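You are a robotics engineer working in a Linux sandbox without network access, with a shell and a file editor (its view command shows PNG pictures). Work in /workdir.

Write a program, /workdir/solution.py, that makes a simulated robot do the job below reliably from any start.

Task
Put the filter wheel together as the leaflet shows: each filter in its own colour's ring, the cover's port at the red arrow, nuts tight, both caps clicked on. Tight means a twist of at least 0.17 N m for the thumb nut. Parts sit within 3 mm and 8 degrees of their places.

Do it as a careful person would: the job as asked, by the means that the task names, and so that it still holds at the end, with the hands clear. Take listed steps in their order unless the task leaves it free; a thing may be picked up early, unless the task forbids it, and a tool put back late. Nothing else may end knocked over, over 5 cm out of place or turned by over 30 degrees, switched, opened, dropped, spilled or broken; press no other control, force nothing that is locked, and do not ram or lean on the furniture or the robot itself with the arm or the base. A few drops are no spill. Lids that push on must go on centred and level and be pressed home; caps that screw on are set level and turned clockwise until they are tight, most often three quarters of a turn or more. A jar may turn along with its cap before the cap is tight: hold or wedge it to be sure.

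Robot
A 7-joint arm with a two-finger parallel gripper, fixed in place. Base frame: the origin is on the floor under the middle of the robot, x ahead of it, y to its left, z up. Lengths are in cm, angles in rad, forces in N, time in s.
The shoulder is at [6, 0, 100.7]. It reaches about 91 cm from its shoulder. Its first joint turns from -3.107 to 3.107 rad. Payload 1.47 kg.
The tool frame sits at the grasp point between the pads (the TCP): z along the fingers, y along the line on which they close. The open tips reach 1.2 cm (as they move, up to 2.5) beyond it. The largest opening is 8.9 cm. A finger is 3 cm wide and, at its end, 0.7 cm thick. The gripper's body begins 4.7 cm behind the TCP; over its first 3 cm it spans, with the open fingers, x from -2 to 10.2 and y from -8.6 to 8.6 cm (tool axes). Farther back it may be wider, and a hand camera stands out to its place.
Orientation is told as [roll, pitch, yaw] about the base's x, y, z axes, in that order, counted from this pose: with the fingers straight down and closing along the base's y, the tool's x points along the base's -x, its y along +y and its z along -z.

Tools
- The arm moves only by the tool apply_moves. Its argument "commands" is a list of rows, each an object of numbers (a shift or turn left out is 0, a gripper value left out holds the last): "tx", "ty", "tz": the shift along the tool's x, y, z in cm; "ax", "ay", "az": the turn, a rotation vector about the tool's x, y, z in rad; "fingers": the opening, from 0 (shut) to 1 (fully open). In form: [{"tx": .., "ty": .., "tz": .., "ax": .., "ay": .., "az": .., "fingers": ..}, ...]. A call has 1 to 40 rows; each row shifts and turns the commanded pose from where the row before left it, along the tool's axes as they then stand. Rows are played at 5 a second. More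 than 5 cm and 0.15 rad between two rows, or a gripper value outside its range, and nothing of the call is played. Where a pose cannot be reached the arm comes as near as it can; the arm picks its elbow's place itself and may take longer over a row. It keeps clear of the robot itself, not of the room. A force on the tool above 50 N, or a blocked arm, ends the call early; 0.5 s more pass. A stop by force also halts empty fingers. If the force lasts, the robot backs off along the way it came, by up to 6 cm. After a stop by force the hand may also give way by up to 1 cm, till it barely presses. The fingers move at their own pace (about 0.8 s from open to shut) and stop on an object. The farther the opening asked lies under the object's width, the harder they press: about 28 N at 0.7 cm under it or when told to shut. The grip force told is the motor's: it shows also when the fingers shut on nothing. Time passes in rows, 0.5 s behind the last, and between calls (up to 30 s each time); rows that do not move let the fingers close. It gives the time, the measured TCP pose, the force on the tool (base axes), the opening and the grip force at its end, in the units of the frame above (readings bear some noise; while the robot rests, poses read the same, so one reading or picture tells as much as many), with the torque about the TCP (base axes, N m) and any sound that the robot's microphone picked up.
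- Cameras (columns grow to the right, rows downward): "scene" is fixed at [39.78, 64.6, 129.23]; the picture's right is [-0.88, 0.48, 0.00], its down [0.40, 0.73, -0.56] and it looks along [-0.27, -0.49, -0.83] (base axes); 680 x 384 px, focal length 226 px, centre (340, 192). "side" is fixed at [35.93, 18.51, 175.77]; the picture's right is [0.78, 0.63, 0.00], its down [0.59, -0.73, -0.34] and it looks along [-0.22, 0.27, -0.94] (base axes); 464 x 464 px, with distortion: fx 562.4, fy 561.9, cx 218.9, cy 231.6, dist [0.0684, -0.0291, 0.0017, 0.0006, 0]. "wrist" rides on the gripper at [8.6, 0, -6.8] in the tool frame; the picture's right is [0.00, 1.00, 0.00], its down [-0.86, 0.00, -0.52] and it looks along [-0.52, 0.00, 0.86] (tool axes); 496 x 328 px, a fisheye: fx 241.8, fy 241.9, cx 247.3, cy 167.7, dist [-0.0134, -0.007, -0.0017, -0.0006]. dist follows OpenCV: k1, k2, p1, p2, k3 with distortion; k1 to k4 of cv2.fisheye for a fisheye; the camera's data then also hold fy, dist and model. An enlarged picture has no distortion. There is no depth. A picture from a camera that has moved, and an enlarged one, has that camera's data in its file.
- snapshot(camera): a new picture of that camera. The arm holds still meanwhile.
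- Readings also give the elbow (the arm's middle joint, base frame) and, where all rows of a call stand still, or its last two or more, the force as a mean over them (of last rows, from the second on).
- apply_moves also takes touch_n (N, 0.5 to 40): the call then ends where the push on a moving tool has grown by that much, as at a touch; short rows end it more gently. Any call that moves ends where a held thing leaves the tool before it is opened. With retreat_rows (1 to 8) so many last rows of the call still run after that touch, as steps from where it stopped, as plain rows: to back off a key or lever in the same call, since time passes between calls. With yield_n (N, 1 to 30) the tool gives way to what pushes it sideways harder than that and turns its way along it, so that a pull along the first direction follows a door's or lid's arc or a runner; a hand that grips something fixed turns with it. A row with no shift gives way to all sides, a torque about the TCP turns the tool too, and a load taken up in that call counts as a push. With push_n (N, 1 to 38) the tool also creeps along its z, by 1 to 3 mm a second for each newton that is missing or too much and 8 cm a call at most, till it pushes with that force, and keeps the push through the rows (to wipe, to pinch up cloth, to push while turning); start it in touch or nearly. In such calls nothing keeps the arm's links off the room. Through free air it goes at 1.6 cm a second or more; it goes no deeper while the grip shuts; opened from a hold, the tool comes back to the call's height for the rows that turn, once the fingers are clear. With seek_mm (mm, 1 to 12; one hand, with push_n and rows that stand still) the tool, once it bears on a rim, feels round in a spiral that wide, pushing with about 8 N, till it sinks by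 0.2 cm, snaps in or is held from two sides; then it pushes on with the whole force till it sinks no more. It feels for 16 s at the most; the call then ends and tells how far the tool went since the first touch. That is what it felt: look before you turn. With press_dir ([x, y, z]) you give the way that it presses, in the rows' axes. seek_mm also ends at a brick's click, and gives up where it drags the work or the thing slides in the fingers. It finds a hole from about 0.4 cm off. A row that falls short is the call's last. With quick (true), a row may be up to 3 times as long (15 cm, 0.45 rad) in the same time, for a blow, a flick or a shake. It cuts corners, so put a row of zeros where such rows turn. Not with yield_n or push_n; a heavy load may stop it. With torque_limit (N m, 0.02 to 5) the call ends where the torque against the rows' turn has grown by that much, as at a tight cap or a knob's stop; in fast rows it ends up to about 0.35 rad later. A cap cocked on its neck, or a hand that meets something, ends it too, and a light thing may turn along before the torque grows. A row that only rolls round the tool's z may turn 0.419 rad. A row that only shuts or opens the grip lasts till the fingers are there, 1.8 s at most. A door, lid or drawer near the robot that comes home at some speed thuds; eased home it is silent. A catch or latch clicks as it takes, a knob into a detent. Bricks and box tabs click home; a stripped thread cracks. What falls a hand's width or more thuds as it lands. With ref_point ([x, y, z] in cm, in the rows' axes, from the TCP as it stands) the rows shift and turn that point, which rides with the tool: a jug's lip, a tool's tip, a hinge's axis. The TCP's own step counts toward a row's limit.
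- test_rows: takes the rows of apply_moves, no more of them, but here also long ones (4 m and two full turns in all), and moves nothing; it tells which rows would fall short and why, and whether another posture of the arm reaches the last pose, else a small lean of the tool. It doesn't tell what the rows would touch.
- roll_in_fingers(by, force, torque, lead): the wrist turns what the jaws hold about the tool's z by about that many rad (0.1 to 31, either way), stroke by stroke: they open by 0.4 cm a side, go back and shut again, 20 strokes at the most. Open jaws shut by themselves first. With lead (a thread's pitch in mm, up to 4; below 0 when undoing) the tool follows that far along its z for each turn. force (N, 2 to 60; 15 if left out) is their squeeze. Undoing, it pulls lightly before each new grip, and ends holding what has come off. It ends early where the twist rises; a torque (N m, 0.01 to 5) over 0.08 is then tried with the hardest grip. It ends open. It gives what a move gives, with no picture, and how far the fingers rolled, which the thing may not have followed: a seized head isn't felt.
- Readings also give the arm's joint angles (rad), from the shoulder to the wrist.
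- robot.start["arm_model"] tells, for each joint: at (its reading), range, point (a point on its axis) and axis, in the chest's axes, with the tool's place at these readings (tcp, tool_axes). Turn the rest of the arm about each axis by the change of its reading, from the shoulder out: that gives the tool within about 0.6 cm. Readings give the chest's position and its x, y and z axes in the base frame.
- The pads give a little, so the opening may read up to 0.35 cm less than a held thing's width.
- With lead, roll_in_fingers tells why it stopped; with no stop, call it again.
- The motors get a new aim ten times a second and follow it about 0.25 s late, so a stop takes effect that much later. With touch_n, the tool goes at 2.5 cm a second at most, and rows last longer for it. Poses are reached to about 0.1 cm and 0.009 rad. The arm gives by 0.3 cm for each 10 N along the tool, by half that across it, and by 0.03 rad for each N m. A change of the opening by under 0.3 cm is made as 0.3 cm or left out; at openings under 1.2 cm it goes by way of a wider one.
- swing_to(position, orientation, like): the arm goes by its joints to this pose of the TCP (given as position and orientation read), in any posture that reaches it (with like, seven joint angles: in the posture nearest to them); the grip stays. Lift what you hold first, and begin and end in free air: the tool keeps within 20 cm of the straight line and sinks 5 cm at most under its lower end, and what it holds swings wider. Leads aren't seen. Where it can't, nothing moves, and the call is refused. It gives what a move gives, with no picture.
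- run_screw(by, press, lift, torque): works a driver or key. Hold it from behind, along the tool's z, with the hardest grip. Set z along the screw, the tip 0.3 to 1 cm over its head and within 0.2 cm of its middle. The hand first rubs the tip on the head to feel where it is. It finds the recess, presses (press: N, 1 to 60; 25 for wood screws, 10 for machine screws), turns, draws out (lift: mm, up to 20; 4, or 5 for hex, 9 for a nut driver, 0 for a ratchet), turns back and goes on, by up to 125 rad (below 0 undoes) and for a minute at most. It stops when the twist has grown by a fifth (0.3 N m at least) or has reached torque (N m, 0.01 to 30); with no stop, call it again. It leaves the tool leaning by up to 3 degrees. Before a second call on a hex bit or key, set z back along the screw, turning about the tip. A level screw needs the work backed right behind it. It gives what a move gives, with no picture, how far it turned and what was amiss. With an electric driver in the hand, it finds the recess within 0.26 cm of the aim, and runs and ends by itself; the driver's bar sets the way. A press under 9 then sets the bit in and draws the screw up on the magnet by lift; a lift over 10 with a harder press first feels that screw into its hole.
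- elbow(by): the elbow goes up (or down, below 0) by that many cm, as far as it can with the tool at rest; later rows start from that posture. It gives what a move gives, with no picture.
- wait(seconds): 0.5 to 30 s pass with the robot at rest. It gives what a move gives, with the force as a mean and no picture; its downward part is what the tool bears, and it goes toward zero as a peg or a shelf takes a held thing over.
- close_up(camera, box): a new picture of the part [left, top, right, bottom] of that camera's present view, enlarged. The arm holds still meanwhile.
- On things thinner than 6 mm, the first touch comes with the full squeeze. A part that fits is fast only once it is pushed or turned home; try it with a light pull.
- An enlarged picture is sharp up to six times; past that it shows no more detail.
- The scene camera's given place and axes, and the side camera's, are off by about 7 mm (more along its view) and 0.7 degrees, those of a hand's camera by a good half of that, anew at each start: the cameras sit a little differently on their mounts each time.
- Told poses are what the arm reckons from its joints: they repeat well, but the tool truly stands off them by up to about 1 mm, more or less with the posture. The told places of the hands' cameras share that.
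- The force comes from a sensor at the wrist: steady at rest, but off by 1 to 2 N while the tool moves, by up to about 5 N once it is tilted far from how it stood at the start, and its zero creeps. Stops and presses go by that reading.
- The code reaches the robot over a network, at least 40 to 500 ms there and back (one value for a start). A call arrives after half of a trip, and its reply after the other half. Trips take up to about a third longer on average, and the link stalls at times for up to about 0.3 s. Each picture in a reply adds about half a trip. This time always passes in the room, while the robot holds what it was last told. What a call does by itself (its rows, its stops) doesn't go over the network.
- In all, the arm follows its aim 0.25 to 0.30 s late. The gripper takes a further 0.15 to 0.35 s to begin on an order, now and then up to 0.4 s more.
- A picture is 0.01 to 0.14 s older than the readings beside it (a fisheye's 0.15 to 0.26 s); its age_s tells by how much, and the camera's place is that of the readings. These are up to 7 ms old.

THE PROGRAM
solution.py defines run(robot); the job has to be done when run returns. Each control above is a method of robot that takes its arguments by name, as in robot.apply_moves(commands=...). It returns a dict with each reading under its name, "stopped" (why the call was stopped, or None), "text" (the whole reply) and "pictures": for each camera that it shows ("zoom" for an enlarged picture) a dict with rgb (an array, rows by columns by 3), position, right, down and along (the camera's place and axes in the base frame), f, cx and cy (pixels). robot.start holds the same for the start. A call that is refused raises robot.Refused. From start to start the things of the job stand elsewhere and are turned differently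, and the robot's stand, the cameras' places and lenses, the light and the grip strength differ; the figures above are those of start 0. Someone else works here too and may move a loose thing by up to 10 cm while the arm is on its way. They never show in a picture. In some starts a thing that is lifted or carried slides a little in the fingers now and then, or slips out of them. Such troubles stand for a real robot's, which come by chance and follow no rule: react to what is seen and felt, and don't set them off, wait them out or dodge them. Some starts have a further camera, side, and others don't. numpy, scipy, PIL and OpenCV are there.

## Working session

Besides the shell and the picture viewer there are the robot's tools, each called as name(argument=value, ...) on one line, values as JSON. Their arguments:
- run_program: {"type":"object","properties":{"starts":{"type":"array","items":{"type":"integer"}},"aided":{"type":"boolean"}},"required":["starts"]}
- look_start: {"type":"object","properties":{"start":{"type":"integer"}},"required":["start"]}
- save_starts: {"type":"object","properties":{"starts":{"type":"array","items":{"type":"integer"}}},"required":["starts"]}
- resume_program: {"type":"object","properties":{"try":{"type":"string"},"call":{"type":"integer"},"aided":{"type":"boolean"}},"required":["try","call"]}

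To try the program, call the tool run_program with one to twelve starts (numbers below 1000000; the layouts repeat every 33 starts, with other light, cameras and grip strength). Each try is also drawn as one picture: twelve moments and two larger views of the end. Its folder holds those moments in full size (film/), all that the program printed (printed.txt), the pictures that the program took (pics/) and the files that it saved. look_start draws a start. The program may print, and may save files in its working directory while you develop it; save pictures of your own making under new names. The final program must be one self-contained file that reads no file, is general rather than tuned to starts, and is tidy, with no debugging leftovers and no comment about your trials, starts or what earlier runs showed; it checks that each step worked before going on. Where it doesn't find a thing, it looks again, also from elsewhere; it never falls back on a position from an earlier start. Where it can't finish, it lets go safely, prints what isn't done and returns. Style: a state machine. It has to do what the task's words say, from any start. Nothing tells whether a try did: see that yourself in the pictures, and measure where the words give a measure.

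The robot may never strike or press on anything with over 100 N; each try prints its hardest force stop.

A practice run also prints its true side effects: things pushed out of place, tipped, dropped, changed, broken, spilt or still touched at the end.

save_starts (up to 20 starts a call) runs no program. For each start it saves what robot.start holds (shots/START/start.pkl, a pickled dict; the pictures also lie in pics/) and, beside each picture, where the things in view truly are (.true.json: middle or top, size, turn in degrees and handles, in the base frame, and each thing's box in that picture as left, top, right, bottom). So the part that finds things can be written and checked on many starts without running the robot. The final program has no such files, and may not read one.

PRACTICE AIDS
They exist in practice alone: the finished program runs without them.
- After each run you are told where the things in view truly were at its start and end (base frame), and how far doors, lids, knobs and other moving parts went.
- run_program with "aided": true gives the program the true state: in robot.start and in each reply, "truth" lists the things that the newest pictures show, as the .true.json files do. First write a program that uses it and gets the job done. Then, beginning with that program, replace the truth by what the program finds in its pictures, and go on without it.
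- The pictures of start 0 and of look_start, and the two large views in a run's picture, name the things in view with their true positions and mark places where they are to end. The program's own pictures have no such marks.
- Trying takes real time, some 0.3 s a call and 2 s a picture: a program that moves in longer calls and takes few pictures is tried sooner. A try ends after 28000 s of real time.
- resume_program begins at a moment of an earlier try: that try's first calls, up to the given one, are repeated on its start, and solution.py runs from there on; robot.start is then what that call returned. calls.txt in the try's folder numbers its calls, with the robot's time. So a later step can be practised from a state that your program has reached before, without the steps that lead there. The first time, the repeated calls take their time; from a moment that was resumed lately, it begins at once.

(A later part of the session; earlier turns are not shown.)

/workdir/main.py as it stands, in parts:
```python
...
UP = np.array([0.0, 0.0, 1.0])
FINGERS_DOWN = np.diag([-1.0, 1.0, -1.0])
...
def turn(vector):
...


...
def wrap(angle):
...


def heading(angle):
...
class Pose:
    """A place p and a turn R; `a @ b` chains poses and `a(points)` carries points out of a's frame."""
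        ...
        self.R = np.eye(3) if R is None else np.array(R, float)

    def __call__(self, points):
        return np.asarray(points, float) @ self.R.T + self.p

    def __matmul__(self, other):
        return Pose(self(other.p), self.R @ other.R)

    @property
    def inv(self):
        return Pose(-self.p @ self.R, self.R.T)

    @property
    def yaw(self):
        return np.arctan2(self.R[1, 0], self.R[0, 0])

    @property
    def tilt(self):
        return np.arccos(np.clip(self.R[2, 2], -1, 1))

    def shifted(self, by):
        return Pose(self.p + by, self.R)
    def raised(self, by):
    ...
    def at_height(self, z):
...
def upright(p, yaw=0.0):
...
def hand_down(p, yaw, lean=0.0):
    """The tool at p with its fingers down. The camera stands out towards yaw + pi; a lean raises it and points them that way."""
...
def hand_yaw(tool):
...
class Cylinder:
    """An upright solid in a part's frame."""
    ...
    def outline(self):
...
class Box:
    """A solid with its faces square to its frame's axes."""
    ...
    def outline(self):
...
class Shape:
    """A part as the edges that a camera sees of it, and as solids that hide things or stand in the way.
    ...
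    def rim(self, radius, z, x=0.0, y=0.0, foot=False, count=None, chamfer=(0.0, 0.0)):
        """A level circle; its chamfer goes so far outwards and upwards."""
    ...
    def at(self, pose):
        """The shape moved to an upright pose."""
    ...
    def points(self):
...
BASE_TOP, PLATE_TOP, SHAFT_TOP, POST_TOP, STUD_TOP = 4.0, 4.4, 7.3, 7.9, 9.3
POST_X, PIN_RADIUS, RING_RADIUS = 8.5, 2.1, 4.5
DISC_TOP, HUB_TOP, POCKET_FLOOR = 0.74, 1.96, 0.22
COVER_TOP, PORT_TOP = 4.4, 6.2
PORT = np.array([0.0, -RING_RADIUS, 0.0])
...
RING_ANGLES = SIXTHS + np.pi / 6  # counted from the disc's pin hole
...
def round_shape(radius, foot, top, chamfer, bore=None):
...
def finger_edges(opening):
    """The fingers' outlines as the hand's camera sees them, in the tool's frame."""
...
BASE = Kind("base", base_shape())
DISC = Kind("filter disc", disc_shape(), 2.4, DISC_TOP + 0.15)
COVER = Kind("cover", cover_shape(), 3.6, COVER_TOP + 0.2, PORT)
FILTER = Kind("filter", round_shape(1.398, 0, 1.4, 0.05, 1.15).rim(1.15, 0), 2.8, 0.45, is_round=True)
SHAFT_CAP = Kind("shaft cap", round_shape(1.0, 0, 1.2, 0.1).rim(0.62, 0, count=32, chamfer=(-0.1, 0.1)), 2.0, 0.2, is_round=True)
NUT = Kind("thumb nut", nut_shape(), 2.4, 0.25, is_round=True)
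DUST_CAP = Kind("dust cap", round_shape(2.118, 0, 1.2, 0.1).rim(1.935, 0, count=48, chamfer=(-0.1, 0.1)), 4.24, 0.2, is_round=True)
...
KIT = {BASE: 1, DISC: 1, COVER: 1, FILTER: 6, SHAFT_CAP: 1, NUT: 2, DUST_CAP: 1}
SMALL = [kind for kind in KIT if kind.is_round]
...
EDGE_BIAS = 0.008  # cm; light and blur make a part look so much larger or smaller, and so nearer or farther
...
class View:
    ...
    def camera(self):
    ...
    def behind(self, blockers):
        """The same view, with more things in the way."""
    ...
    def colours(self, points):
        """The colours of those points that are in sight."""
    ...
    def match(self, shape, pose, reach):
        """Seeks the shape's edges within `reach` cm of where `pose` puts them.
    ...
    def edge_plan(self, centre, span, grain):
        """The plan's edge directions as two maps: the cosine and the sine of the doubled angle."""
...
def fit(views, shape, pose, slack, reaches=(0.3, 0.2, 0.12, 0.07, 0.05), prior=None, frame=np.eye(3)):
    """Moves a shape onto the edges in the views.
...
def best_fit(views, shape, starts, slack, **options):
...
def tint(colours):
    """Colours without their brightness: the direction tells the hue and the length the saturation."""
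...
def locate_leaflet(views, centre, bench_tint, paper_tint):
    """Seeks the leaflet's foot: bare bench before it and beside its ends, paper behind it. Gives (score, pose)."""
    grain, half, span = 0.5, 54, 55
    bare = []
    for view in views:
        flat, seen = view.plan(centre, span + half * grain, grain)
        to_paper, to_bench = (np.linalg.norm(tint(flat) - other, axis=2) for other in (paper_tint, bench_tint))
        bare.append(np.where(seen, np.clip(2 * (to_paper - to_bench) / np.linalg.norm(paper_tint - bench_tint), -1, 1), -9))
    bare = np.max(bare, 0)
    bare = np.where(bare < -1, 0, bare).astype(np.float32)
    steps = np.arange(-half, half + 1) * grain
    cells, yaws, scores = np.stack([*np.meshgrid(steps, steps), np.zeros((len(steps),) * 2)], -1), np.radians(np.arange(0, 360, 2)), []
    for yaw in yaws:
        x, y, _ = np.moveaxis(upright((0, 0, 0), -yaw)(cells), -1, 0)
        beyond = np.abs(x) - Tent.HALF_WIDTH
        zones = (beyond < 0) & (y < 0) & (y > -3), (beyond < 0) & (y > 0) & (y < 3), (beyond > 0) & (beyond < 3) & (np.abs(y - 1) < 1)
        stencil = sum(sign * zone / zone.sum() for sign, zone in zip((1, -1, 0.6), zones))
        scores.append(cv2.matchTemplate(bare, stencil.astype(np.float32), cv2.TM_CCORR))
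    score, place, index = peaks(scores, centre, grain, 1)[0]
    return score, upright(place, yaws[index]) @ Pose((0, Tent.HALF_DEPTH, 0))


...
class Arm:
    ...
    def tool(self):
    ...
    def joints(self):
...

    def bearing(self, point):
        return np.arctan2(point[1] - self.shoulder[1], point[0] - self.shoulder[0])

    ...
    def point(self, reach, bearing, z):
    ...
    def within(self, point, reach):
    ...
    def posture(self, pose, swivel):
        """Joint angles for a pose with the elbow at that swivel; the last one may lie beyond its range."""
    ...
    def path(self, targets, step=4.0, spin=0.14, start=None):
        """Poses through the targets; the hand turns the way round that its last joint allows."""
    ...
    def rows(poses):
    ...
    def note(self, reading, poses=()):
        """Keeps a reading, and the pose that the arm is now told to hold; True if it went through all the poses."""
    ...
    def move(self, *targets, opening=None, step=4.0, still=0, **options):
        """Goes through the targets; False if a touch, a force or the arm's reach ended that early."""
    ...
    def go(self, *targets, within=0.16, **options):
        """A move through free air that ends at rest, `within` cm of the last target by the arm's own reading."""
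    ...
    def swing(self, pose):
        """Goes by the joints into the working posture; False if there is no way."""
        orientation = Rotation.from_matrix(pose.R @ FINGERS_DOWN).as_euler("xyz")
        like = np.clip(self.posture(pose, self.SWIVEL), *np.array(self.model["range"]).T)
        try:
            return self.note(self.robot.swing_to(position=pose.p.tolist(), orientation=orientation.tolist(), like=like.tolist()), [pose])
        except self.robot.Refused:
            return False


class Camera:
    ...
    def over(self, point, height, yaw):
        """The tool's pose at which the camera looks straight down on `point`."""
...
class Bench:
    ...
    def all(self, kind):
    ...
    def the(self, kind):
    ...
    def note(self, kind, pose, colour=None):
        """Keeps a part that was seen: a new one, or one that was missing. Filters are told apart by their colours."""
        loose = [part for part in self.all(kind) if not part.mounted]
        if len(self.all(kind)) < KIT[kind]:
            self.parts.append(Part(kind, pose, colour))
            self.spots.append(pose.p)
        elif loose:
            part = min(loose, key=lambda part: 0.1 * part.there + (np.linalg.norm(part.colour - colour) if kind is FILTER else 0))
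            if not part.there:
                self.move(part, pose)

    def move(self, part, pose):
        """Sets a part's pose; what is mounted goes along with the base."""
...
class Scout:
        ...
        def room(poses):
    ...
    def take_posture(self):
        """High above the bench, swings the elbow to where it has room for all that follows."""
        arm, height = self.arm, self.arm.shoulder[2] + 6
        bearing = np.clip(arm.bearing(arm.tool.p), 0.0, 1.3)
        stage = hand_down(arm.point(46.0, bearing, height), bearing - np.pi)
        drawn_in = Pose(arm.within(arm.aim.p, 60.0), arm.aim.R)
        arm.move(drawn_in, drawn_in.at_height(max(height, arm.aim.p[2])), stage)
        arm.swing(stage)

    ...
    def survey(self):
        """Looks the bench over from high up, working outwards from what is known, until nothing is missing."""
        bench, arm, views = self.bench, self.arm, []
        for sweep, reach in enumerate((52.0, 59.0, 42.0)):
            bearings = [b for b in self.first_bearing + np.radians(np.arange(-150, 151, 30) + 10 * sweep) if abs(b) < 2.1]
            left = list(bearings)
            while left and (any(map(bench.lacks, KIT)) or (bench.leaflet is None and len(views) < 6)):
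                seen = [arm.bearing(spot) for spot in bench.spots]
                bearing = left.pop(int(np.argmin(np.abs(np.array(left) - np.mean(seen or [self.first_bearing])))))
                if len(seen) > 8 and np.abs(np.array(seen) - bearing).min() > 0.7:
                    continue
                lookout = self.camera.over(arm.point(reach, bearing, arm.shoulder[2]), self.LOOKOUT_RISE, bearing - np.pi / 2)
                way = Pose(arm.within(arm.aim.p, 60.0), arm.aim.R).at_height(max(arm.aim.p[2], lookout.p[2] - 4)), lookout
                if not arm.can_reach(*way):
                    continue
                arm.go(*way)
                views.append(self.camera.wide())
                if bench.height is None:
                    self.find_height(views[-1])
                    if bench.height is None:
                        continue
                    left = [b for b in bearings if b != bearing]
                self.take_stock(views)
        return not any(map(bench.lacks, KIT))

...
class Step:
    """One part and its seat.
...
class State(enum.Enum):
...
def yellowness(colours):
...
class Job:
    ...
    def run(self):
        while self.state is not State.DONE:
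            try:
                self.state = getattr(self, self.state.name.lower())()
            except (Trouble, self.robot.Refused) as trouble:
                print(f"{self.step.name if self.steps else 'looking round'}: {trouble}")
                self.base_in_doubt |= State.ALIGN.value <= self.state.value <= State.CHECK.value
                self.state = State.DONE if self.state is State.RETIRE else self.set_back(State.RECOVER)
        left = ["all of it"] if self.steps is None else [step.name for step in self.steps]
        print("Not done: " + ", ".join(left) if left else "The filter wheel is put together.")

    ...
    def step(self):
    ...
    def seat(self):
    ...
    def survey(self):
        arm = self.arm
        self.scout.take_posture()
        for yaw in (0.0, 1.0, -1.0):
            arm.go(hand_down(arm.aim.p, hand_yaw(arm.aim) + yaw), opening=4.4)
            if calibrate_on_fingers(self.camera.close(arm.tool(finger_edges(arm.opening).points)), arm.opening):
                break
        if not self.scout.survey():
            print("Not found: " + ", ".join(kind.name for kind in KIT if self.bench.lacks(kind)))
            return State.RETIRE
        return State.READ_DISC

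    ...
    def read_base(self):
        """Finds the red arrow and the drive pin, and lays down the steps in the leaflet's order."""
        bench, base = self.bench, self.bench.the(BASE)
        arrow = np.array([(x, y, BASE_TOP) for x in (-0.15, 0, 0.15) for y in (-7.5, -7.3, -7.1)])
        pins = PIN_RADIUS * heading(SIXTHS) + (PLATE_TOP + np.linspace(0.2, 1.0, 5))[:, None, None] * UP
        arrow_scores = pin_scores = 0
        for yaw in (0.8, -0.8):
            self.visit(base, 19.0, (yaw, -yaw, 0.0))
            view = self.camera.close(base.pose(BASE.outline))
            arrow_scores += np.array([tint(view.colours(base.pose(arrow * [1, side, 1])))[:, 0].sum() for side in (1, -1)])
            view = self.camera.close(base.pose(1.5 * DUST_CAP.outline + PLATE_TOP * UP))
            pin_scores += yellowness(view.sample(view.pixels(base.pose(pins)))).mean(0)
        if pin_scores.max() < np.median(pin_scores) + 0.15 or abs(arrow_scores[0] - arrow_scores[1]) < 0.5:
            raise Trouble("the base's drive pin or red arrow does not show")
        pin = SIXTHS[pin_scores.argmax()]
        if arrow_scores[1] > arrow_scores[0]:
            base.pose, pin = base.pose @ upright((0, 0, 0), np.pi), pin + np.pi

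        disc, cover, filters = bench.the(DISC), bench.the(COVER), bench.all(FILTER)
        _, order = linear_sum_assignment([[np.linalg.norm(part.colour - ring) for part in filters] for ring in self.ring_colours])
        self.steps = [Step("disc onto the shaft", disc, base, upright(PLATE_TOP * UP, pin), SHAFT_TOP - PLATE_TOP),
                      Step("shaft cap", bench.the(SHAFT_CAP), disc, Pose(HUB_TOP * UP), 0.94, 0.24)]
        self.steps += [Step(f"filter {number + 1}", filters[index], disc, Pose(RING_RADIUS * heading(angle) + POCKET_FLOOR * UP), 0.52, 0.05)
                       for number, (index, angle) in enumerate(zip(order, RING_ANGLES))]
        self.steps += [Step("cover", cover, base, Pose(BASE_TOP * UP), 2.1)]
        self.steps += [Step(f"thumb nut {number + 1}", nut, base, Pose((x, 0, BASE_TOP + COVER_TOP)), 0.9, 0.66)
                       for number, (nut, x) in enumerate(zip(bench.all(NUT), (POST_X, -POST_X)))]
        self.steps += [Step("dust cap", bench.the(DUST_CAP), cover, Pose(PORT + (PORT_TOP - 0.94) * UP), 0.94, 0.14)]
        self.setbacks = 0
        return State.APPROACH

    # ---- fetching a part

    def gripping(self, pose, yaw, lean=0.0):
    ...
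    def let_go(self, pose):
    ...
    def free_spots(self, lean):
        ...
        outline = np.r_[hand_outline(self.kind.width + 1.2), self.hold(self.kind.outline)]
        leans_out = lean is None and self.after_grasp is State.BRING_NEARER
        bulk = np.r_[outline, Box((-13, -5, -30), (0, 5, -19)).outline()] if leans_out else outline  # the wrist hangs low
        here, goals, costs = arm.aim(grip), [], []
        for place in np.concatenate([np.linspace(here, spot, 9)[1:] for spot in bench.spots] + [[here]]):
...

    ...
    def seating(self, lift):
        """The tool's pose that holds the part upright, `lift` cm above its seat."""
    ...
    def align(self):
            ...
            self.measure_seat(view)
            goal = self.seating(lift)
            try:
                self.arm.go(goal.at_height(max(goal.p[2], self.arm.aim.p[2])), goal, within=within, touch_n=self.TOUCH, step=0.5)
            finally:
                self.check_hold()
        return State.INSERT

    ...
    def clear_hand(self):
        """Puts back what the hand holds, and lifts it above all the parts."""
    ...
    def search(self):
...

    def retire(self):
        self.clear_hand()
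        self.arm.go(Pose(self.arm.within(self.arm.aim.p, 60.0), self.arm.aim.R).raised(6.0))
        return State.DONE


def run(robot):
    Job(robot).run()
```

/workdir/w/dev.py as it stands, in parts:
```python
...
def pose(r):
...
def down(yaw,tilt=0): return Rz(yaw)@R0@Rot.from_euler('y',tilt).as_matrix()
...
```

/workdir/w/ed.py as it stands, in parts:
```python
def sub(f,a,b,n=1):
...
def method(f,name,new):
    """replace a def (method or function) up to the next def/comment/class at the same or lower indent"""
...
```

```bash
cd /workdir; awk 'length($0)>120 {print FILENAME":"FNR": "$0}' src/*.py | sed 's/^src\///'
```

```text
10_geometry.py:76:     """The tool at p with its fingers down. The camera stands out towards yaw + pi; a lean raises it and points them that way."""
20_parts.py:66:     shape = Shape(Cylinder(7.25, 0, COVER_TOP), Box((-9.7, -1.17, COVER_TOP - 0.4), (9.7, 1.17, COVER_TOP))).rim(7.235, COVER_TOP)
20_parts.py:83:     collar = Shape(Cylinder(0.74, 0.05, 0.4)).rim(0.69, 0, foot=True, count=32, chamfer=(0.05, 0.05)).rim(0.41, 0, count=32)
20_parts.py:104:         shoulder = [(1.156, side * (half + y), tip - z) for y, z in ((0.85, 1.544), (1.15, 1.544), (1.244, 1.7), (1.244, 2.7))]
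20_parts.py:144: SHAFT_CAP = Kind("shaft cap", round_shape(1.0, 0, 1.2, 0.1).rim(0.62, 0, count=32, chamfer=(-0.1, 0.1)), 2.0, 0.2, is_round=True)
20_parts.py:146: DUST_CAP = Kind("dust cap", round_shape(2.118, 0, 1.2, 0.1).rim(1.935, 0, count=48, chamfer=(-0.1, 0.1)), 4.24, 0.2, is_round=True)
30_vision.py:158:                     swell = (direction * ((own - own.mean(0)) @ pose.R.T)).sum(1) * EDGE_BIAS / np.linalg.norm(own.std(0))
30_vision.py:186:     rough = [fit(views, kind.shape, Pose(middle + shift, turn(tip)) @ Pose(-kind.middle), (0.5, 0.5, rise, 0, 0, 0.2), (0.35, 0.2, 0.12))
30_vision.py:210:     plans = {band: view.edge_plan(centre + heights[np.concatenate(bands) == band].mean() * UP, span + half * grain, grain)
30_vision.py:244:     colours = np.concatenate([view.colours(points[cosines > 0.85 * cosines.max()]) for view, cosines in zip(views, facing)])
30_vision.py:266:         bare.append(np.where(seen, np.clip(2 * (to_paper - to_bench) / np.linalg.norm(paper_tint - bench_tint), -1, 1), -9))
30_vision.py:270:     cells, yaws, scores = np.stack([*np.meshgrid(steps, steps), np.zeros((len(steps),) * 2)], -1), np.radians(np.arange(0, 360, 2)), []
30_vision.py:274:         zones = (beyond < 0) & (y < 0) & (y > -3), (beyond < 0) & (y > 0) & (y < 3), (beyond > 0) & (beyond < 3) & (np.abs(y - 1) < 1)
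30_vision.py:284:     starts = [view.tool @ Pose(mount.R @ shift) for shift in itertools.product((-0.5, 0, 0.5), (-0.5, 0, 0.5), (-1, 0, 1))]
30_vision.py:285:     best = best_fit([view], finger_edges(opening), starts, (0.8, 0.8, 0.8, 0, 0, 0), reaches=(0.4, 0.25, 0.12, 0.05), prior=view.tool)
30_vision.py:320:         poses = [fit([view], shape, start, (1, 1, 1, 0.05, 0.05, 0.05), (reach,)).pose for view, start in zip(views, poses)]
40_arm.py:59:         return link @ Pose(self.model["tcp"], np.array(self.model["tool_axes"]).T), np.arctan2(elbow @ right, elbow @ above)
40_arm.py:146:         self.note(self.robot.apply_moves(commands=[{"fingers": float(opening / self.FULL_OPENING)}, {"tz": 0.0}]), [self.aim])
40_arm.py:158:             return self.note(self.robot.swing_to(position=pose.p.tolist(), orientation=orientation.tolist(), like=like.tolist()), [pose])
50_bench.py:65:         shape = sum((part.kind.shape.at(self.the(BASE).pose.inv @ part.pose) for part in self.mounted), BASE.shape + Shape())
50_bench.py:76:             part = min(loose, key=lambda part: 0.1 * part.there + (np.linalg.norm(part.colour - colour) if kind is FILTER else 0))
50_bench.py:114:         inner = self.arm.point(42.0, (self.arm.bearing(start.p) + self.arm.bearing(goal.p)) / 2, max(start.p[2], goal.p[2]))
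50_bench.py:121:         return [start, *max(ways, key=lambda way: min(enough, room(self.arm.path([*way, goal], 5.0, 0.3, start)))), goal]
50_bench.py:224:         """Takes a close look at a circle, the top or the foot of something, and keeps that if it is one of the small parts."""
50_bench.py:227:         starts = [Pose(place + share * away + [x, y, 0]) for share in (0, 0.5, 1) for x, y in ((0, 0), (0.3, 0), (-0.3, 0), (0, 0.3), (0, -0.3))]
50_bench.py:228:         fits = {kind: best_fit([view], kind.shape, starts, (1, 1, 0.05, 0, 0, 0), reaches=(0.3, 0.2, 0.1)) for kind in SMALL}
50_bench.py:315:             bearings = [b for b in self.first_bearing + np.radians(np.arange(-150, 151, 30) + 10 * sweep) if abs(b) < 2.1]
50_bench.py:322:                 lookout = self.camera.over(arm.point(reach, bearing, arm.shoulder[2]), self.LOOKOUT_RISE, bearing - np.pi / 2)
50_bench.py:323:                 way = Pose(arm.within(arm.aim.p, 60.0), arm.aim.R).at_height(max(arm.aim.p[2], lookout.p[2] - 4)), lookout
60_job.py:156:         scores = [yellowness(np.concatenate([view.colours(pose(brass)) for view in views])).sum() / (24 * len(views)) for pose in poses]
60_job.py:170:             arrow_scores += np.array([tint(view.colours(base.pose(arrow * [1, side, 1])))[:, 0].sum() for side in (1, -1)])
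60_job.py:180:         _, order = linear_sum_assignment([[np.linalg.norm(part.colour - ring) for part in filters] for ring in self.ring_colours])
60_job.py:183:         self.steps += [Step(f"filter {number + 1}", filters[index], disc, Pose(RING_RADIUS * heading(angle) + POCKET_FLOOR * UP), 0.52, 0.05)
60_job.py:195:         """The tool's pose that grips the part when that stands at `pose`; a leaning hand uses its fingers' lower corner."""
60_job.py:203:         """The grip on a tipped part, at the fingers' rear edge; it leans back only as far as leaves the pads enough to hold."""
60_job.py:236:             costs = costs + 3 * (np.abs(wrap(turns - turns[i])) < 0.5)[:, None] + 3 * (np.abs(wrap(turns - turns[j])) < 0.5)
60_job.py:335:         bulk = np.r_[outline, Box((-13, -5, -30), (0, 5, -19)).outline()] if leans_out else outline  # the wrist hangs low
60_job.py:344:                 costs.append(np.linalg.norm((place - here)[:2]) + 30 * (cramped + far) + 2 * np.linalg.norm(hand.R - arm.aim.R))
60_job.py:401:         result = fit([view], kind.shape, tool @ self.hold, (0.03, 0.02, 0.08, 0.004, 0.004, 0.01 * free), (0.12, 0.08, 0.05), frame=tool.R)
60_job.py:404:             slides = itertools.product((-0.6, -0.3, 0, 0.3, 0.6), (-0.6, -0.3, 0, 0.3, 0.6, 0.9), (-0.1, 0, 0.1) if free else (0,))
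60_job.py:406:             slid = best_fit([view], kind.shape, starts, (0.3, 0.03 + 0.4 * free, 0.3, 0.004 + 0.02 * free, 0.05, 0.05 * free),
60_job.py:416:         mark = self.bench.the(COVER) if self.kind is NUT else self.bench.the(DISC) if self.kind is COVER else self.step.host
60_job.py:438:                 self.arm.go(goal.at_height(max(goal.p[2], self.arm.aim.p[2])), goal, within=within, touch_n=self.TOUCH, step=0.5)
60_job.py:515:             arm.go(hand_down(arm.aim.p, hand_yaw(arm.aim) + max(0, arm.joints[6] - 1.5)))  # leaves the last joint room to turn on
60_job.py:540:                 starts = [seat.shifted(shift) for shift in itertools.product(spread, spread, np.arange(0, mouth + 0.1, 0.25))]
60_job.py:556:         if np.linalg.norm(off.p[:2]) > 0.25 or off.p[2] > 0.3 or off.tilt > 0.1 or (not self.kind.is_round and abs(off.yaw) > 0.08):
```

```bash
cd /workdir; cat > src/00_head.py <<'EOF'
"""Puts a filter wheel together as its leaflet shows.

The order is: the disc onto the shaft and the drive pin, the shaft cap, each filter into the ring of its colour,
the cover with its port at the red arrow, the two thumb nuts, and the dust cap.

Things are found and measured by fitting the edges of their shapes to pictures from the hand's camera, which is
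first calibrated on the fingers and on the disc. `Job` is the state machine. For each part it goes through

    APPROACH -> GRASP -> CARRY -> ALIGN -> INSERT -> CHECK -> FINISH_STEP

with PRESS for a cap and START_NUT and TIGHTEN for a nut. Trouble in any state leads to RECOVER, and a part that
is not where it was leads to SEARCH. Lengths are in cm, angles in rad and forces in N.
"""

EOF
python3 - <<'EOF'
exec(open('/workdir/w/ed.py').read())
sub('10','''    """The tool at p with its fingers down. The camera stands out towards yaw + pi; a lean raises it and points them that way."""''',
'''    """The tool at p, fingers down. The camera stands out towards yaw + pi, and a lean points the fingers that way."""''')
sub('20','''    shape = Shape(Cylinder(7.25, 0, COVER_TOP), Box((-9.7, -1.17, COVER_TOP - 0.4), (9.7, 1.17, COVER_TOP))).rim(7.235, COVER_TOP)
''','''    ears = Box((-9.7, -1.17, COVER_TOP - 0.4), (9.7, 1.17, COVER_TOP))
    shape = Shape(Cylinder(7.25, 0, COVER_TOP), ears).rim(7.235, COVER_TOP)
''')
sub('20','''    collar = Shape(Cylinder(0.74, 0.05, 0.4)).rim(0.69, 0, foot=True, count=32, chamfer=(0.05, 0.05)).rim(0.41, 0, count=32)
    return round_shape(1.19, 0.4, 1.4, 0, 0.33) + collar
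''','''    collar = Shape(Cylinder(0.74, 0.05, 0.4)).rim(0.69, 0, foot=True, count=32, chamfer=(0.05, 0.05))
    return round_shape(1.19, 0.4, 1.4, 0, 0.33) + collar.rim(0.41, 0, count=32)


def cap_shape(radius, mouth, count):
    return round_shape(radius, 0, 1.2, 0.1).rim(mouth, 0, count=count, chamfer=(-0.1, 0.1))
''')
sub('20','''        shoulder = [(1.156, side * (half + y), tip - z) for y, z in ((0.85, 1.544), (1.15, 1.544), (1.244, 1.7), (1.244, 2.7))]
''','''        shoulder = [(1.156, side * (half + y), tip - z)
                    for y, z in ((0.85, 1.544), (1.15, 1.544), (1.244, 1.7), (1.244, 2.7))]
''')
sub('20','''round_shape(1.0, 0, 1.2, 0.1).rim(0.62, 0, count=32, chamfer=(-0.1, 0.1))''','cap_shape(1.0, 0.62, 32)')
sub('20','''round_shape(2.118, 0, 1.2, 0.1).rim(1.935, 0, count=48, chamfer=(-0.1, 0.1))''','cap_shape(2.118, 1.935, 48)')
sub('30','''                    swell = (direction * ((own - own.mean(0)) @ pose.R.T)).sum(1) * EDGE_BIAS / np.linalg.norm(own.std(0))
''','''                    outward = (own - own.mean(0)) @ pose.R.T / np.linalg.norm(own.std(0))
                    swell = EDGE_BIAS * (direction * outward).sum(1)
''')
sub('30','''    rough = [fit(views, kind.shape, Pose(middle + shift, turn(tip)) @ Pose(-kind.middle), (0.5, 0.5, rise, 0, 0, 0.2), (0.35, 0.2, 0.12))
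             for shift, tip in starts]
''','''    rough = [fit(views, kind.shape, Pose(middle + shift, turn(tip)) @ Pose(-kind.middle),
                 (0.5, 0.5, rise, 0, 0, 0.2), (0.35, 0.2, 0.12)) for shift, tip in starts]
''')
sub('30','''    plans = {band: view.edge_plan(centre + heights[np.concatenate(bands) == band].mean() * UP, span + half * grain, grain)
             for band in np.unique(np.concatenate(bands))}
''','''    planes = {band: heights[np.concatenate(bands) == band].mean() for band in np.unique(np.concatenate(bands))}
    plans = {band: view.edge_plan(centre + z * UP, span + half * grain, grain) for band, z in planes.items()}
''')
sub('30','''    colours = np.concatenate([view.colours(points[cosines > 0.85 * cosines.max()]) for view, cosines in zip(views, facing)])
''','''    colours = np.concatenate([view.colours(points[cos > 0.85 * cos.max()]) for view, cos in zip(views, facing)])
''')
sub('30','''    bare = []
''','''    contrast, bare = np.linalg.norm(paper_tint - bench_tint), []
''')
sub('30','''(to_paper - to_bench) / np.linalg.norm(paper_tint - bench_tint)''','''(to_paper - to_bench) / contrast''')
sub('30','''    cells, yaws, scores = np.stack([*np.meshgrid(steps, steps), np.zeros((len(steps),) * 2)], -1), np.radians(np.arange(0, 360, 2)), []
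''','''    cells = np.stack([*np.meshgrid(steps, steps), np.zeros((len(steps),) * 2)], -1)
    yaws, scores = np.radians(np.arange(0, 360, 2)), []
''')
sub('30','''        zones = (beyond < 0) & (y < 0) & (y > -3), (beyond < 0) & (y > 0) & (y < 3), (beyond > 0) & (beyond < 3) & (np.abs(y - 1) < 1)
        stencil = sum(sign * zone / zone.sum() for sign, zone in zip((1, -1, 0.6), zones))
''','''        before, behind = (beyond < 0) & (y < 0) & (y > -3), (beyond < 0) & (y > 0) & (y < 3)
        beside = (beyond > 0) & (beyond < 3) & (np.abs(y - 1) < 1)
        stencil = before / before.sum() - behind / behind.sum() + 0.6 * beside / beside.sum()
''')
sub('30','''    starts = [view.tool @ Pose(mount.R @ shift) for shift in itertools.product((-0.5, 0, 0.5), (-0.5, 0, 0.5), (-1, 0, 1))]
    best = best_fit([view], finger_edges(opening), starts, (0.8, 0.8, 0.8, 0, 0, 0), reaches=(0.4, 0.25, 0.12, 0.05), prior=view.tool)
''','''    shifts = itertools.product((-0.5, 0, 0.5), (-0.5, 0, 0.5), (-1, 0, 1))
    best = best_fit([view], finger_edges(opening), [view.tool @ Pose(mount.R @ shift) for shift in shifts],
                    (0.8, 0.8, 0.8, 0, 0, 0), reaches=(0.4, 0.25, 0.12, 0.05), prior=view.tool)
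''')
sub('30','''        poses = [fit([view], shape, start, (1, 1, 1, 0.05, 0.05, 0.05), (reach,)).pose for view, start in zip(views, poses)]''',
'''        poses = [fit([view], shape, start, [1] * 3 + [0.05] * 3, (reach,)).pose for view, start in zip(views, poses)]''')
sub('40','''        return link @ Pose(self.model["tcp"], np.array(self.model["tool_axes"]).T), np.arctan2(elbow @ right, elbow @ above)''',
'''        tool = link @ Pose(self.model["tcp"], np.array(self.model["tool_axes"]).T)
        return tool, np.arctan2(elbow @ right, elbow @ above)''')
sub('40','''        self.note(self.robot.apply_moves(commands=[{"fingers": float(opening / self.FULL_OPENING)}, {"tz": 0.0}]), [self.aim])''',
'''        rows = [{"fingers": float(opening / self.FULL_OPENING)}, {"tz": 0.0}]
        self.note(self.robot.apply_moves(commands=rows), [self.aim])''')
sub('40','''            return self.note(self.robot.swing_to(position=pose.p.tolist(), orientation=orientation.tolist(), like=like.tolist()), [pose])
        except self.robot.Refused:
            return False
''','''            reading = self.robot.swing_to(position=pose.p.tolist(), orientation=orientation.tolist(), like=like.tolist())
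        except self.robot.Refused:
            return False
        return self.note(reading, [pose])
''')
sub('40','''        orientation = Rotation.from_matrix(pose.R @ FINGERS_DOWN).as_euler("xyz")
        like = np.clip(self.posture(pose, self.SWIVEL), *np.array(self.model["range"]).T)
''','''        orientation = Rotation.from_matrix(pose.R @ FINGERS_DOWN).as_euler("xyz").tolist()
        like = np.clip(self.posture(pose, self.SWIVEL), *np.array(self.model["range"]).T).tolist()
''')
sub('40','''orientation=orientation.tolist(), like=like.tolist())''','''orientation=orientation, like=like)''')
sub('50','''        shape = sum((part.kind.shape.at(self.the(BASE).pose.inv @ part.pose) for part in self.mounted), BASE.shape + Shape())
''','''        base = self.the(BASE).pose
        shape = sum((part.kind.shape.at(base.inv @ part.pose) for part in self.mounted), BASE.shape + Shape())
''')
sub('50','''        loose = [part for part in self.all(kind) if not part.mounted]
''','''        def unlikeness(part):
            return 0.1 * part.there + (np.linalg.norm(part.colour - colour) if kind is FILTER else 0)

        loose = [part for part in self.all(kind) if not part.mounted]
''')
sub('50','''        elif loose:
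            part = min(loose, key=lambda part: 0.1 * part.there + (np.linalg.norm(part.colour - colour) if kind is FILTER else 0))
            if not part.there:
                self.move(part, pose)
''','''        elif loose and not min(loose, key=unlikeness).there:
            self.move(min(loose, key=unlikeness), pose)
''')
sub('50','''        inner = self.arm.point(42.0, (self.arm.bearing(start.p) + self.arm.bearing(goal.p)) / 2, max(start.p[2], goal.p[2]))
''','''        arm = self.arm
        inner = arm.point(42.0, (arm.bearing(start.p) + arm.bearing(goal.p)) / 2, max(start.p[2], goal.p[2]))
''')
sub('50','''room(self.arm.path([*way, goal], 5.0, 0.3, start))''','''room(arm.path([*way, goal], 5.0, 0.3, start))''')
sub('50','''"""Takes a close look at a circle, the top or the foot of something, and keeps that if it is one of the small parts."""''',
'''"""Takes a close look at a circle, the top or the foot of something, and keeps that if it is a small part."""''')
sub('50','''        starts = [Pose(place + share * away + [x, y, 0]) for share in (0, 0.5, 1) for x, y in ((0, 0), (0.3, 0), (-0.3, 0), (0, 0.3), (0, -0.3))]
        fits = {kind: best_fit([view], kind.shape, starts, (1, 1, 0.05, 0, 0, 0), reaches=(0.3, 0.2, 0.1)) for kind in SMALL}
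''','''        starts = [Pose(place + share * away + [x, y, 0])
                  for share in (0, 0.5, 1) for x, y in ((0, 0), (0.3, 0), (-0.3, 0), (0, 0.3), (0, -0.3))]
        fits = {kind: best_fit([view], kind.shape, starts, (1, 1, 0.05, 0, 0, 0), reaches=(0.3, 0.2, 0.1))
                for kind in SMALL}
''')
sub('50','''            bearings = [b for b in self.first_bearing + np.radians(np.arange(-150, 151, 30) + 10 * sweep) if abs(b) < 2.1]
            left = list(bearings)
''','''            bearings = self.first_bearing + np.radians(np.arange(-150, 151, 30) + 10 * sweep)
            left = list(bearings[np.abs(bearings) < 2.1])
''')
sub('50','''                lookout = self.camera.over(arm.point(reach, bearing, arm.shoulder[2]), self.LOOKOUT_RISE, bearing - np.pi / 2)
                way = Pose(arm.within(arm.aim.p, 60.0), arm.aim.R).at_height(max(arm.aim.p[2], lookout.p[2] - 4)), lookout
''','''                eye = arm.point(reach, bearing, arm.shoulder[2] + self.LOOKOUT_RISE)
                lookout = self.camera.looking_down(eye, bearing - np.pi / 2)
                way = arm.drawn_in.at_height(max(arm.aim.p[2], lookout.p[2] - 4)), lookout
''')
sub('50','''                    left = [b for b in bearings if b != bearing]''','''                    left = [other for other in bearings if other != bearing and abs(other) < 2.1]''')
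sub('50','''        drawn_in = Pose(arm.within(arm.aim.p, 60.0), arm.aim.R)
        arm.move(drawn_in, drawn_in.at_height(max(height, arm.aim.p[2])), stage)
''','''        arm.move(arm.drawn_in, arm.drawn_in.at_height(max(height, arm.aim.p[2])), stage)
''')
sub('40','''    def bearing(self, point):''','''    @property
    def drawn_in(self):
        """The present aim, brought near enough for the arm to rise from there."""
        return Pose(self.within(self.aim.p, 60.0), self.aim.R)

    def bearing(self, point):''')
method('40','over','''    def looking_down(self, eye, yaw):
        """The tool's pose at which the camera looks straight down from `eye`."""
        axes = turn(yaw * UP) @ np.array([[0.0, 1, 0], [1, 0, 0], [0, 0, -1]])
        return Pose(eye, axes) @ self.mount.inv
''')
sub('60','''        scores = [yellowness(np.concatenate([view.colours(pose(brass)) for view in views])).sum() / (24 * len(views)) for pose in poses]
''','''        scores = [np.mean([yellowness(view.colours(pose(brass))).sum() / 24 for view in views]) for pose in poses]
''')
sub('60','''            arrow_scores += np.array([tint(view.colours(base.pose(arrow * [1, side, 1])))[:, 0].sum() for side in (1, -1)])
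''','''            arrow_scores += np.array([tint(view.colours(base.pose(arrow)))[:, 0].sum() for arrow in arrows])
''')
sub('60','''        arrow = np.array([(x, y, BASE_TOP) for x in (-0.15, 0, 0.15) for y in (-7.5, -7.3, -7.1)])
''','''        arrows = [[(x, side * y, BASE_TOP) for x in (-0.15, 0, 0.15) for y in (7.5, 7.3, 7.1)] for side in (-1, 1)]
''')
s=open('/workdir/src/60_job.py').read()
a=s.index('''
        disc, cover, filters = bench.the(DISC)'''); b=s.index('''    # ---- fetching a part''')
s=s[:a]+'''        self.steps, self.setbacks = self.lay_down_steps(pin), 0
        return State.APPROACH

    def lay_down_steps(self, pin):
        """The steps in the leaflet's order, with the drive pin at that angle on the base."""
        bench, filters = self.bench, self.bench.all(FILTER)
        base, disc, cover = bench.the(BASE), bench.the(DISC), bench.the(COVER)
        _, order = linear_sum_assignment([[np.linalg.norm(part.colour - ring) for part in filters]
                                          for ring in self.ring_colours])
        steps = [Step("disc onto the shaft", disc, base, upright(PLATE_TOP * UP, pin), SHAFT_TOP - PLATE_TOP),
                 Step("shaft cap", bench.the(SHAFT_CAP), disc, Pose(HUB_TOP * UP), 0.94, 0.24)]
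        for number, (index, angle) in enumerate(zip(order, RING_ANGLES), 1):
            pocket = Pose(RING_RADIUS * heading(angle) + POCKET_FLOOR * UP)
            steps.append(Step(f"filter {number}", filters[index], disc, pocket, 0.52, 0.05))
        steps.append(Step("cover", cover, base, Pose(BASE_TOP * UP), 2.1))
        for number, (nut, x) in enumerate(zip(bench.all(NUT), (POST_X, -POST_X)), 1):
            steps.append(Step(f"thumb nut {number}", nut, base, Pose((x, 0, BASE_TOP + COVER_TOP)), 0.9, 0.66))
        steps.append(Step("dust cap", bench.the(DUST_CAP), cover, Pose(PORT + (PORT_TOP - 0.94) * UP), 0.94, 0.14))
        return steps

'''+s[b:]
open('/workdir/src/60_job.py','w').write(s)
sub('60','''        """Finds the red arrow and the drive pin, and lays down the steps in the leaflet's order."""
        bench, base = self.bench, self.bench.the(BASE)
''','''        """Finds the red arrow, which tells the base's front from its back, and the drive pin."""
        base = self.bench.the(BASE)
''')
sub('60','''"""The tool's pose that grips the part when that stands at `pose`; a leaning hand uses its fingers' lower corner."""''',
'''"""The tool's pose that grips the part standing at `pose`; a leaning hand uses its fingers' lower corner."""''')
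sub('60','''"""The grip on a tipped part, at the fingers' rear edge; it leans back only as far as leaves the pads enough to hold."""''',
'''"""The grip on a tipped part, at the fingers' rear edge; it leans back only so far that the pads still hold."""''')
sub('60','''            costs = costs + 3 * (np.abs(wrap(turns - turns[i])) < 0.5)[:, None] + 3 * (np.abs(wrap(turns - turns[j])) < 0.5)
''','''            near_take, near_place = (np.abs(wrap(turns - turns[k])) < 0.5 for k in (i, j))
            costs = costs + 3 * near_take[:, None] + 3 * near_place
''')
sub('60','''        leans_out = lean is None and self.after_grasp is State.BRING_NEARER
        bulk = np.r_[outline, Box((-13, -5, -30), (0, 5, -19)).outline()] if leans_out else outline  # the wrist hangs low
''','''        wrist_hangs_low = lean is None and self.after_grasp is State.BRING_NEARER
        bulk = np.r_[outline, Box((-13, -5, -30), (0, 5, -19)).outline()] if wrist_hangs_low else outline
''')
sub('60','''                costs.append(np.linalg.norm((place - here)[:2]) + 30 * (cramped + far) + 2 * np.linalg.norm(hand.R - arm.aim.R))
''','''                effort = np.linalg.norm((place - here)[:2]) + 2 * np.linalg.norm(hand.R - arm.aim.R)
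                costs.append(effort + 30 * (cramped + far))
''')
sub('60','''        result = fit([view], kind.shape, tool @ self.hold, (0.03, 0.02, 0.08, 0.004, 0.004, 0.01 * free), (0.12, 0.08, 0.05), frame=tool.R)
''','''        slack = (0.03, 0.02, 0.08, 0.004, 0.004, 0.01 * free)
        result = fit([view], kind.shape, tool @ self.hold, slack, (0.12, 0.08, 0.05), frame=tool.R)
''')
sub('60','''            slides = itertools.product((-0.6, -0.3, 0, 0.3, 0.6), (-0.6, -0.3, 0, 0.3, 0.6, 0.9), (-0.1, 0, 0.1) if free else (0,))
''','''            slides = itertools.product(0.3 * np.arange(-2, 3), 0.3 * np.arange(-2, 4), (-0.1, 0, 0.1) if free else (0,))
''')
sub('60','''            slid = best_fit([view], kind.shape, starts, (0.3, 0.03 + 0.4 * free, 0.3, 0.004 + 0.02 * free, 0.05, 0.05 * free),
                            reaches=(0.25, 0.15, 0.08, 0.05), frame=tool.R)
''','''            slack = (0.3, 0.03 + 0.4 * free, 0.3, 0.004 + 0.02 * free, 0.05, 0.05 * free)
            slid = best_fit([view], kind.shape, starts, slack, reaches=(0.25, 0.15, 0.08, 0.05), frame=tool.R)
''')
sub('60','''        mark = self.bench.the(COVER) if self.kind is NUT else self.bench.the(DISC) if self.kind is COVER else self.step.host
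''','''        mark = {NUT: self.bench.the(COVER), COVER: self.bench.the(DISC)}.get(self.kind, self.step.host)
''')
sub('60','''            goal = self.seating(lift)
            try:
                self.arm.go(goal.at_height(max(goal.p[2], self.arm.aim.p[2])), goal, within=within, touch_n=self.TOUCH, step=0.5)
''','''            goal = self.seating(lift)
            above = goal.at_height(max(goal.p[2], self.arm.aim.p[2]))
            try:
                self.arm.go(above, goal, within=within, touch_n=self.TOUCH, step=0.5)
''')
sub('60','''            arm.go(hand_down(arm.aim.p, hand_yaw(arm.aim) + max(0, arm.joints[6] - 1.5)))  # leaves the last joint room to turn on
''','''            back = max(0, arm.joints[6] - 1.5)  # leaves the last joint room to turn on
            arm.go(hand_down(arm.aim.p, hand_yaw(arm.aim) + back))
''')
sub('60','''                starts = [seat.shifted(shift) for shift in itertools.product(spread, spread, np.arange(0, mouth + 0.1, 0.25))]
''','''                shifts = itertools.product(spread, spread, np.arange(0, mouth + 0.1, 0.25))
                starts = [seat.shifted(shift) for shift in shifts]
''')
sub('60','''        if np.linalg.norm(off.p[:2]) > 0.25 or off.p[2] > 0.3 or off.tilt > 0.1 or (not self.kind.is_round and abs(off.yaw) > 0.08):
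''','''        turned = not self.kind.is_round and abs(off.yaw) > 0.08
        if np.linalg.norm(off.p[:2]) > 0.25 or off.p[2] > 0.3 or off.tilt > 0.1 or turned:
''')
method('60','retire','''    def retire(self):
        """Leaves the hand empty and well above the bench."""
        arm = self.arm
        try:
            self.clear_hand()
        except Trouble:
            if self.hold is not None:
                arm.move(arm.aim.at_height(self.bench.height), touch_n=self.TOUCH, step=0.3)
                self.let_go(arm.tool @ self.hold)
            self.clear_hand()
        arm.go(arm.drawn_in.raised(6.0))
        return State.DONE
''')
sub('60','''except (Trouble, self.robot.Refused) as trouble:''','''except (Trouble, self.robot.Refused, ValueError) as trouble:''')
EOF
sh w/dev.sh; awk 'length($0)>120 {print FILENAME":"FNR": "$0}' src/*.py; diff <(python3 - <<'EOF'
import glob
exec(''.join(open(f).read() for f in sorted(glob.glob('/workdir/w/src_025/*.py'))))
for k in KIT: print(k.name,k.shape.rows.sum(),k.shape.rows.shape,k.radius,k.height)
print(finger_edges(4).rows.sum())
EOF
) <(python3 - <<'EOF'
exec(open('/workdir/main.py').read())
for k in KIT: print(k.name,k.shape.rows.sum(),k.shape.rows.shape,k.radius,k.height)
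print(finger_edges(4).rows.sum())
EOF
) && echo same; wc -l main.py
```

```text
same
1900 main.py
```

```bash
cd /workdir; cat > w/slips.py <<'EOF'
import sys,re,glob,numpy as np
for f in sorted(glob.glob('/workdir/runs/02*/trace.txt')):
    p0=None; st=''
    for l in open(f):
        m=re.match(r'== (\w+) @\d+ \[(.*?)\]',l)
        if m: st=m.group(1)+' '+m.group(2)
        m=re.search(r'#(\d+) .* t=([\d.]+) p=\[([^\]]*)\].* w=([\d.]+)/([\d.]+)',l)
        if not m: continue
        p=np.array(eval(m.group(3))); t=float(m.group(2))
        if st.startswith('GRASP') and 'apply_moves[2] ' in l and float(m.group(5))>5: p0,t0=p,t
        if 'left the tool' in l and p0 is not None:
            print(f.split('/')[3],m.group(1),st,'dxy %.1f dz %.1f dt %.1f'%(np.linalg.norm((p-p0)[:2]),(p-p0)[2],t-t0))
EOF
python3 w/slips.py
```

```text
021_start31 228 CARRY filter 6 dxy 17.2 dz 4.8 dt 6.3
021_start36 174 CARRY disc onto the shaft dxy 6.4 dz 2.0 dt 3.9
021_start40 254 RECOVER thumb nut 1 dxy 24.0 dz 13.0 dt 39.7
021_start46 195 CARRY filter 6 dxy 20.2 dz 3.2 dt 5.5
021_start62 82 CARRY shaft cap dxy 1.7 dz 9.8 dt 4.1
021_start62 150 CARRY filter 2 dxy 7.9 dz 4.7 dt 4.6
021_start62 259 CARRY cover dxy 6.8 dz 2.0 dt 4.6
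021_start62 383 BRING_NEARER dust cap dxy 8.6 dz 1.9 dt 4.3
021_start8 252 CARRY cover dxy 8.8 dz 1.8 dt 5.2
022_start77 81 CARRY disc onto the shaft dxy 9.0 dz 7.0 dt 6.0
022_start81 217 CARRY cover dxy 5.5 dz 4.8 dt 4.1
022_start90 351 RECOVER thumb nut 2 dxy 31.9 dz 9.4 dt 263.8
025_start122 337 CARRY thumb nut 2 dxy 8.1 dz 4.3 dt 3.8
025_start126 221 CARRY cover dxy 6.8 dz 4.2 dt 4.5
025_start88 168 CARRY filter 2 dxy 4.3 dz 3.3 dt 3.3
026_start134 226 CARRY filter 6 dxy 29.7 dz 5.8 dt 7.1
026_start134 293 CARRY thumb nut 1 dxy 8.3 dz 2.9 dt 4.4
026_start137 242 CARRY thumb nut 1 dxy 8.1 dz 5.1 dt 4.4
026_start138 197 CARRY filter 6 dxy 8.3 dz 2.0 dt 3.8
026_start139 269 CARRY thumb nut 2 dxy 12.9 dz 10.3 dt 5.0
026_start144 288 CARRY thumb nut 2 dxy 7.4 dz 4.0 dt 3.7
```

```bash
cd /workdir; cp main.py solution.py; cp -r src w/src_027
```

```text
(no output)
```

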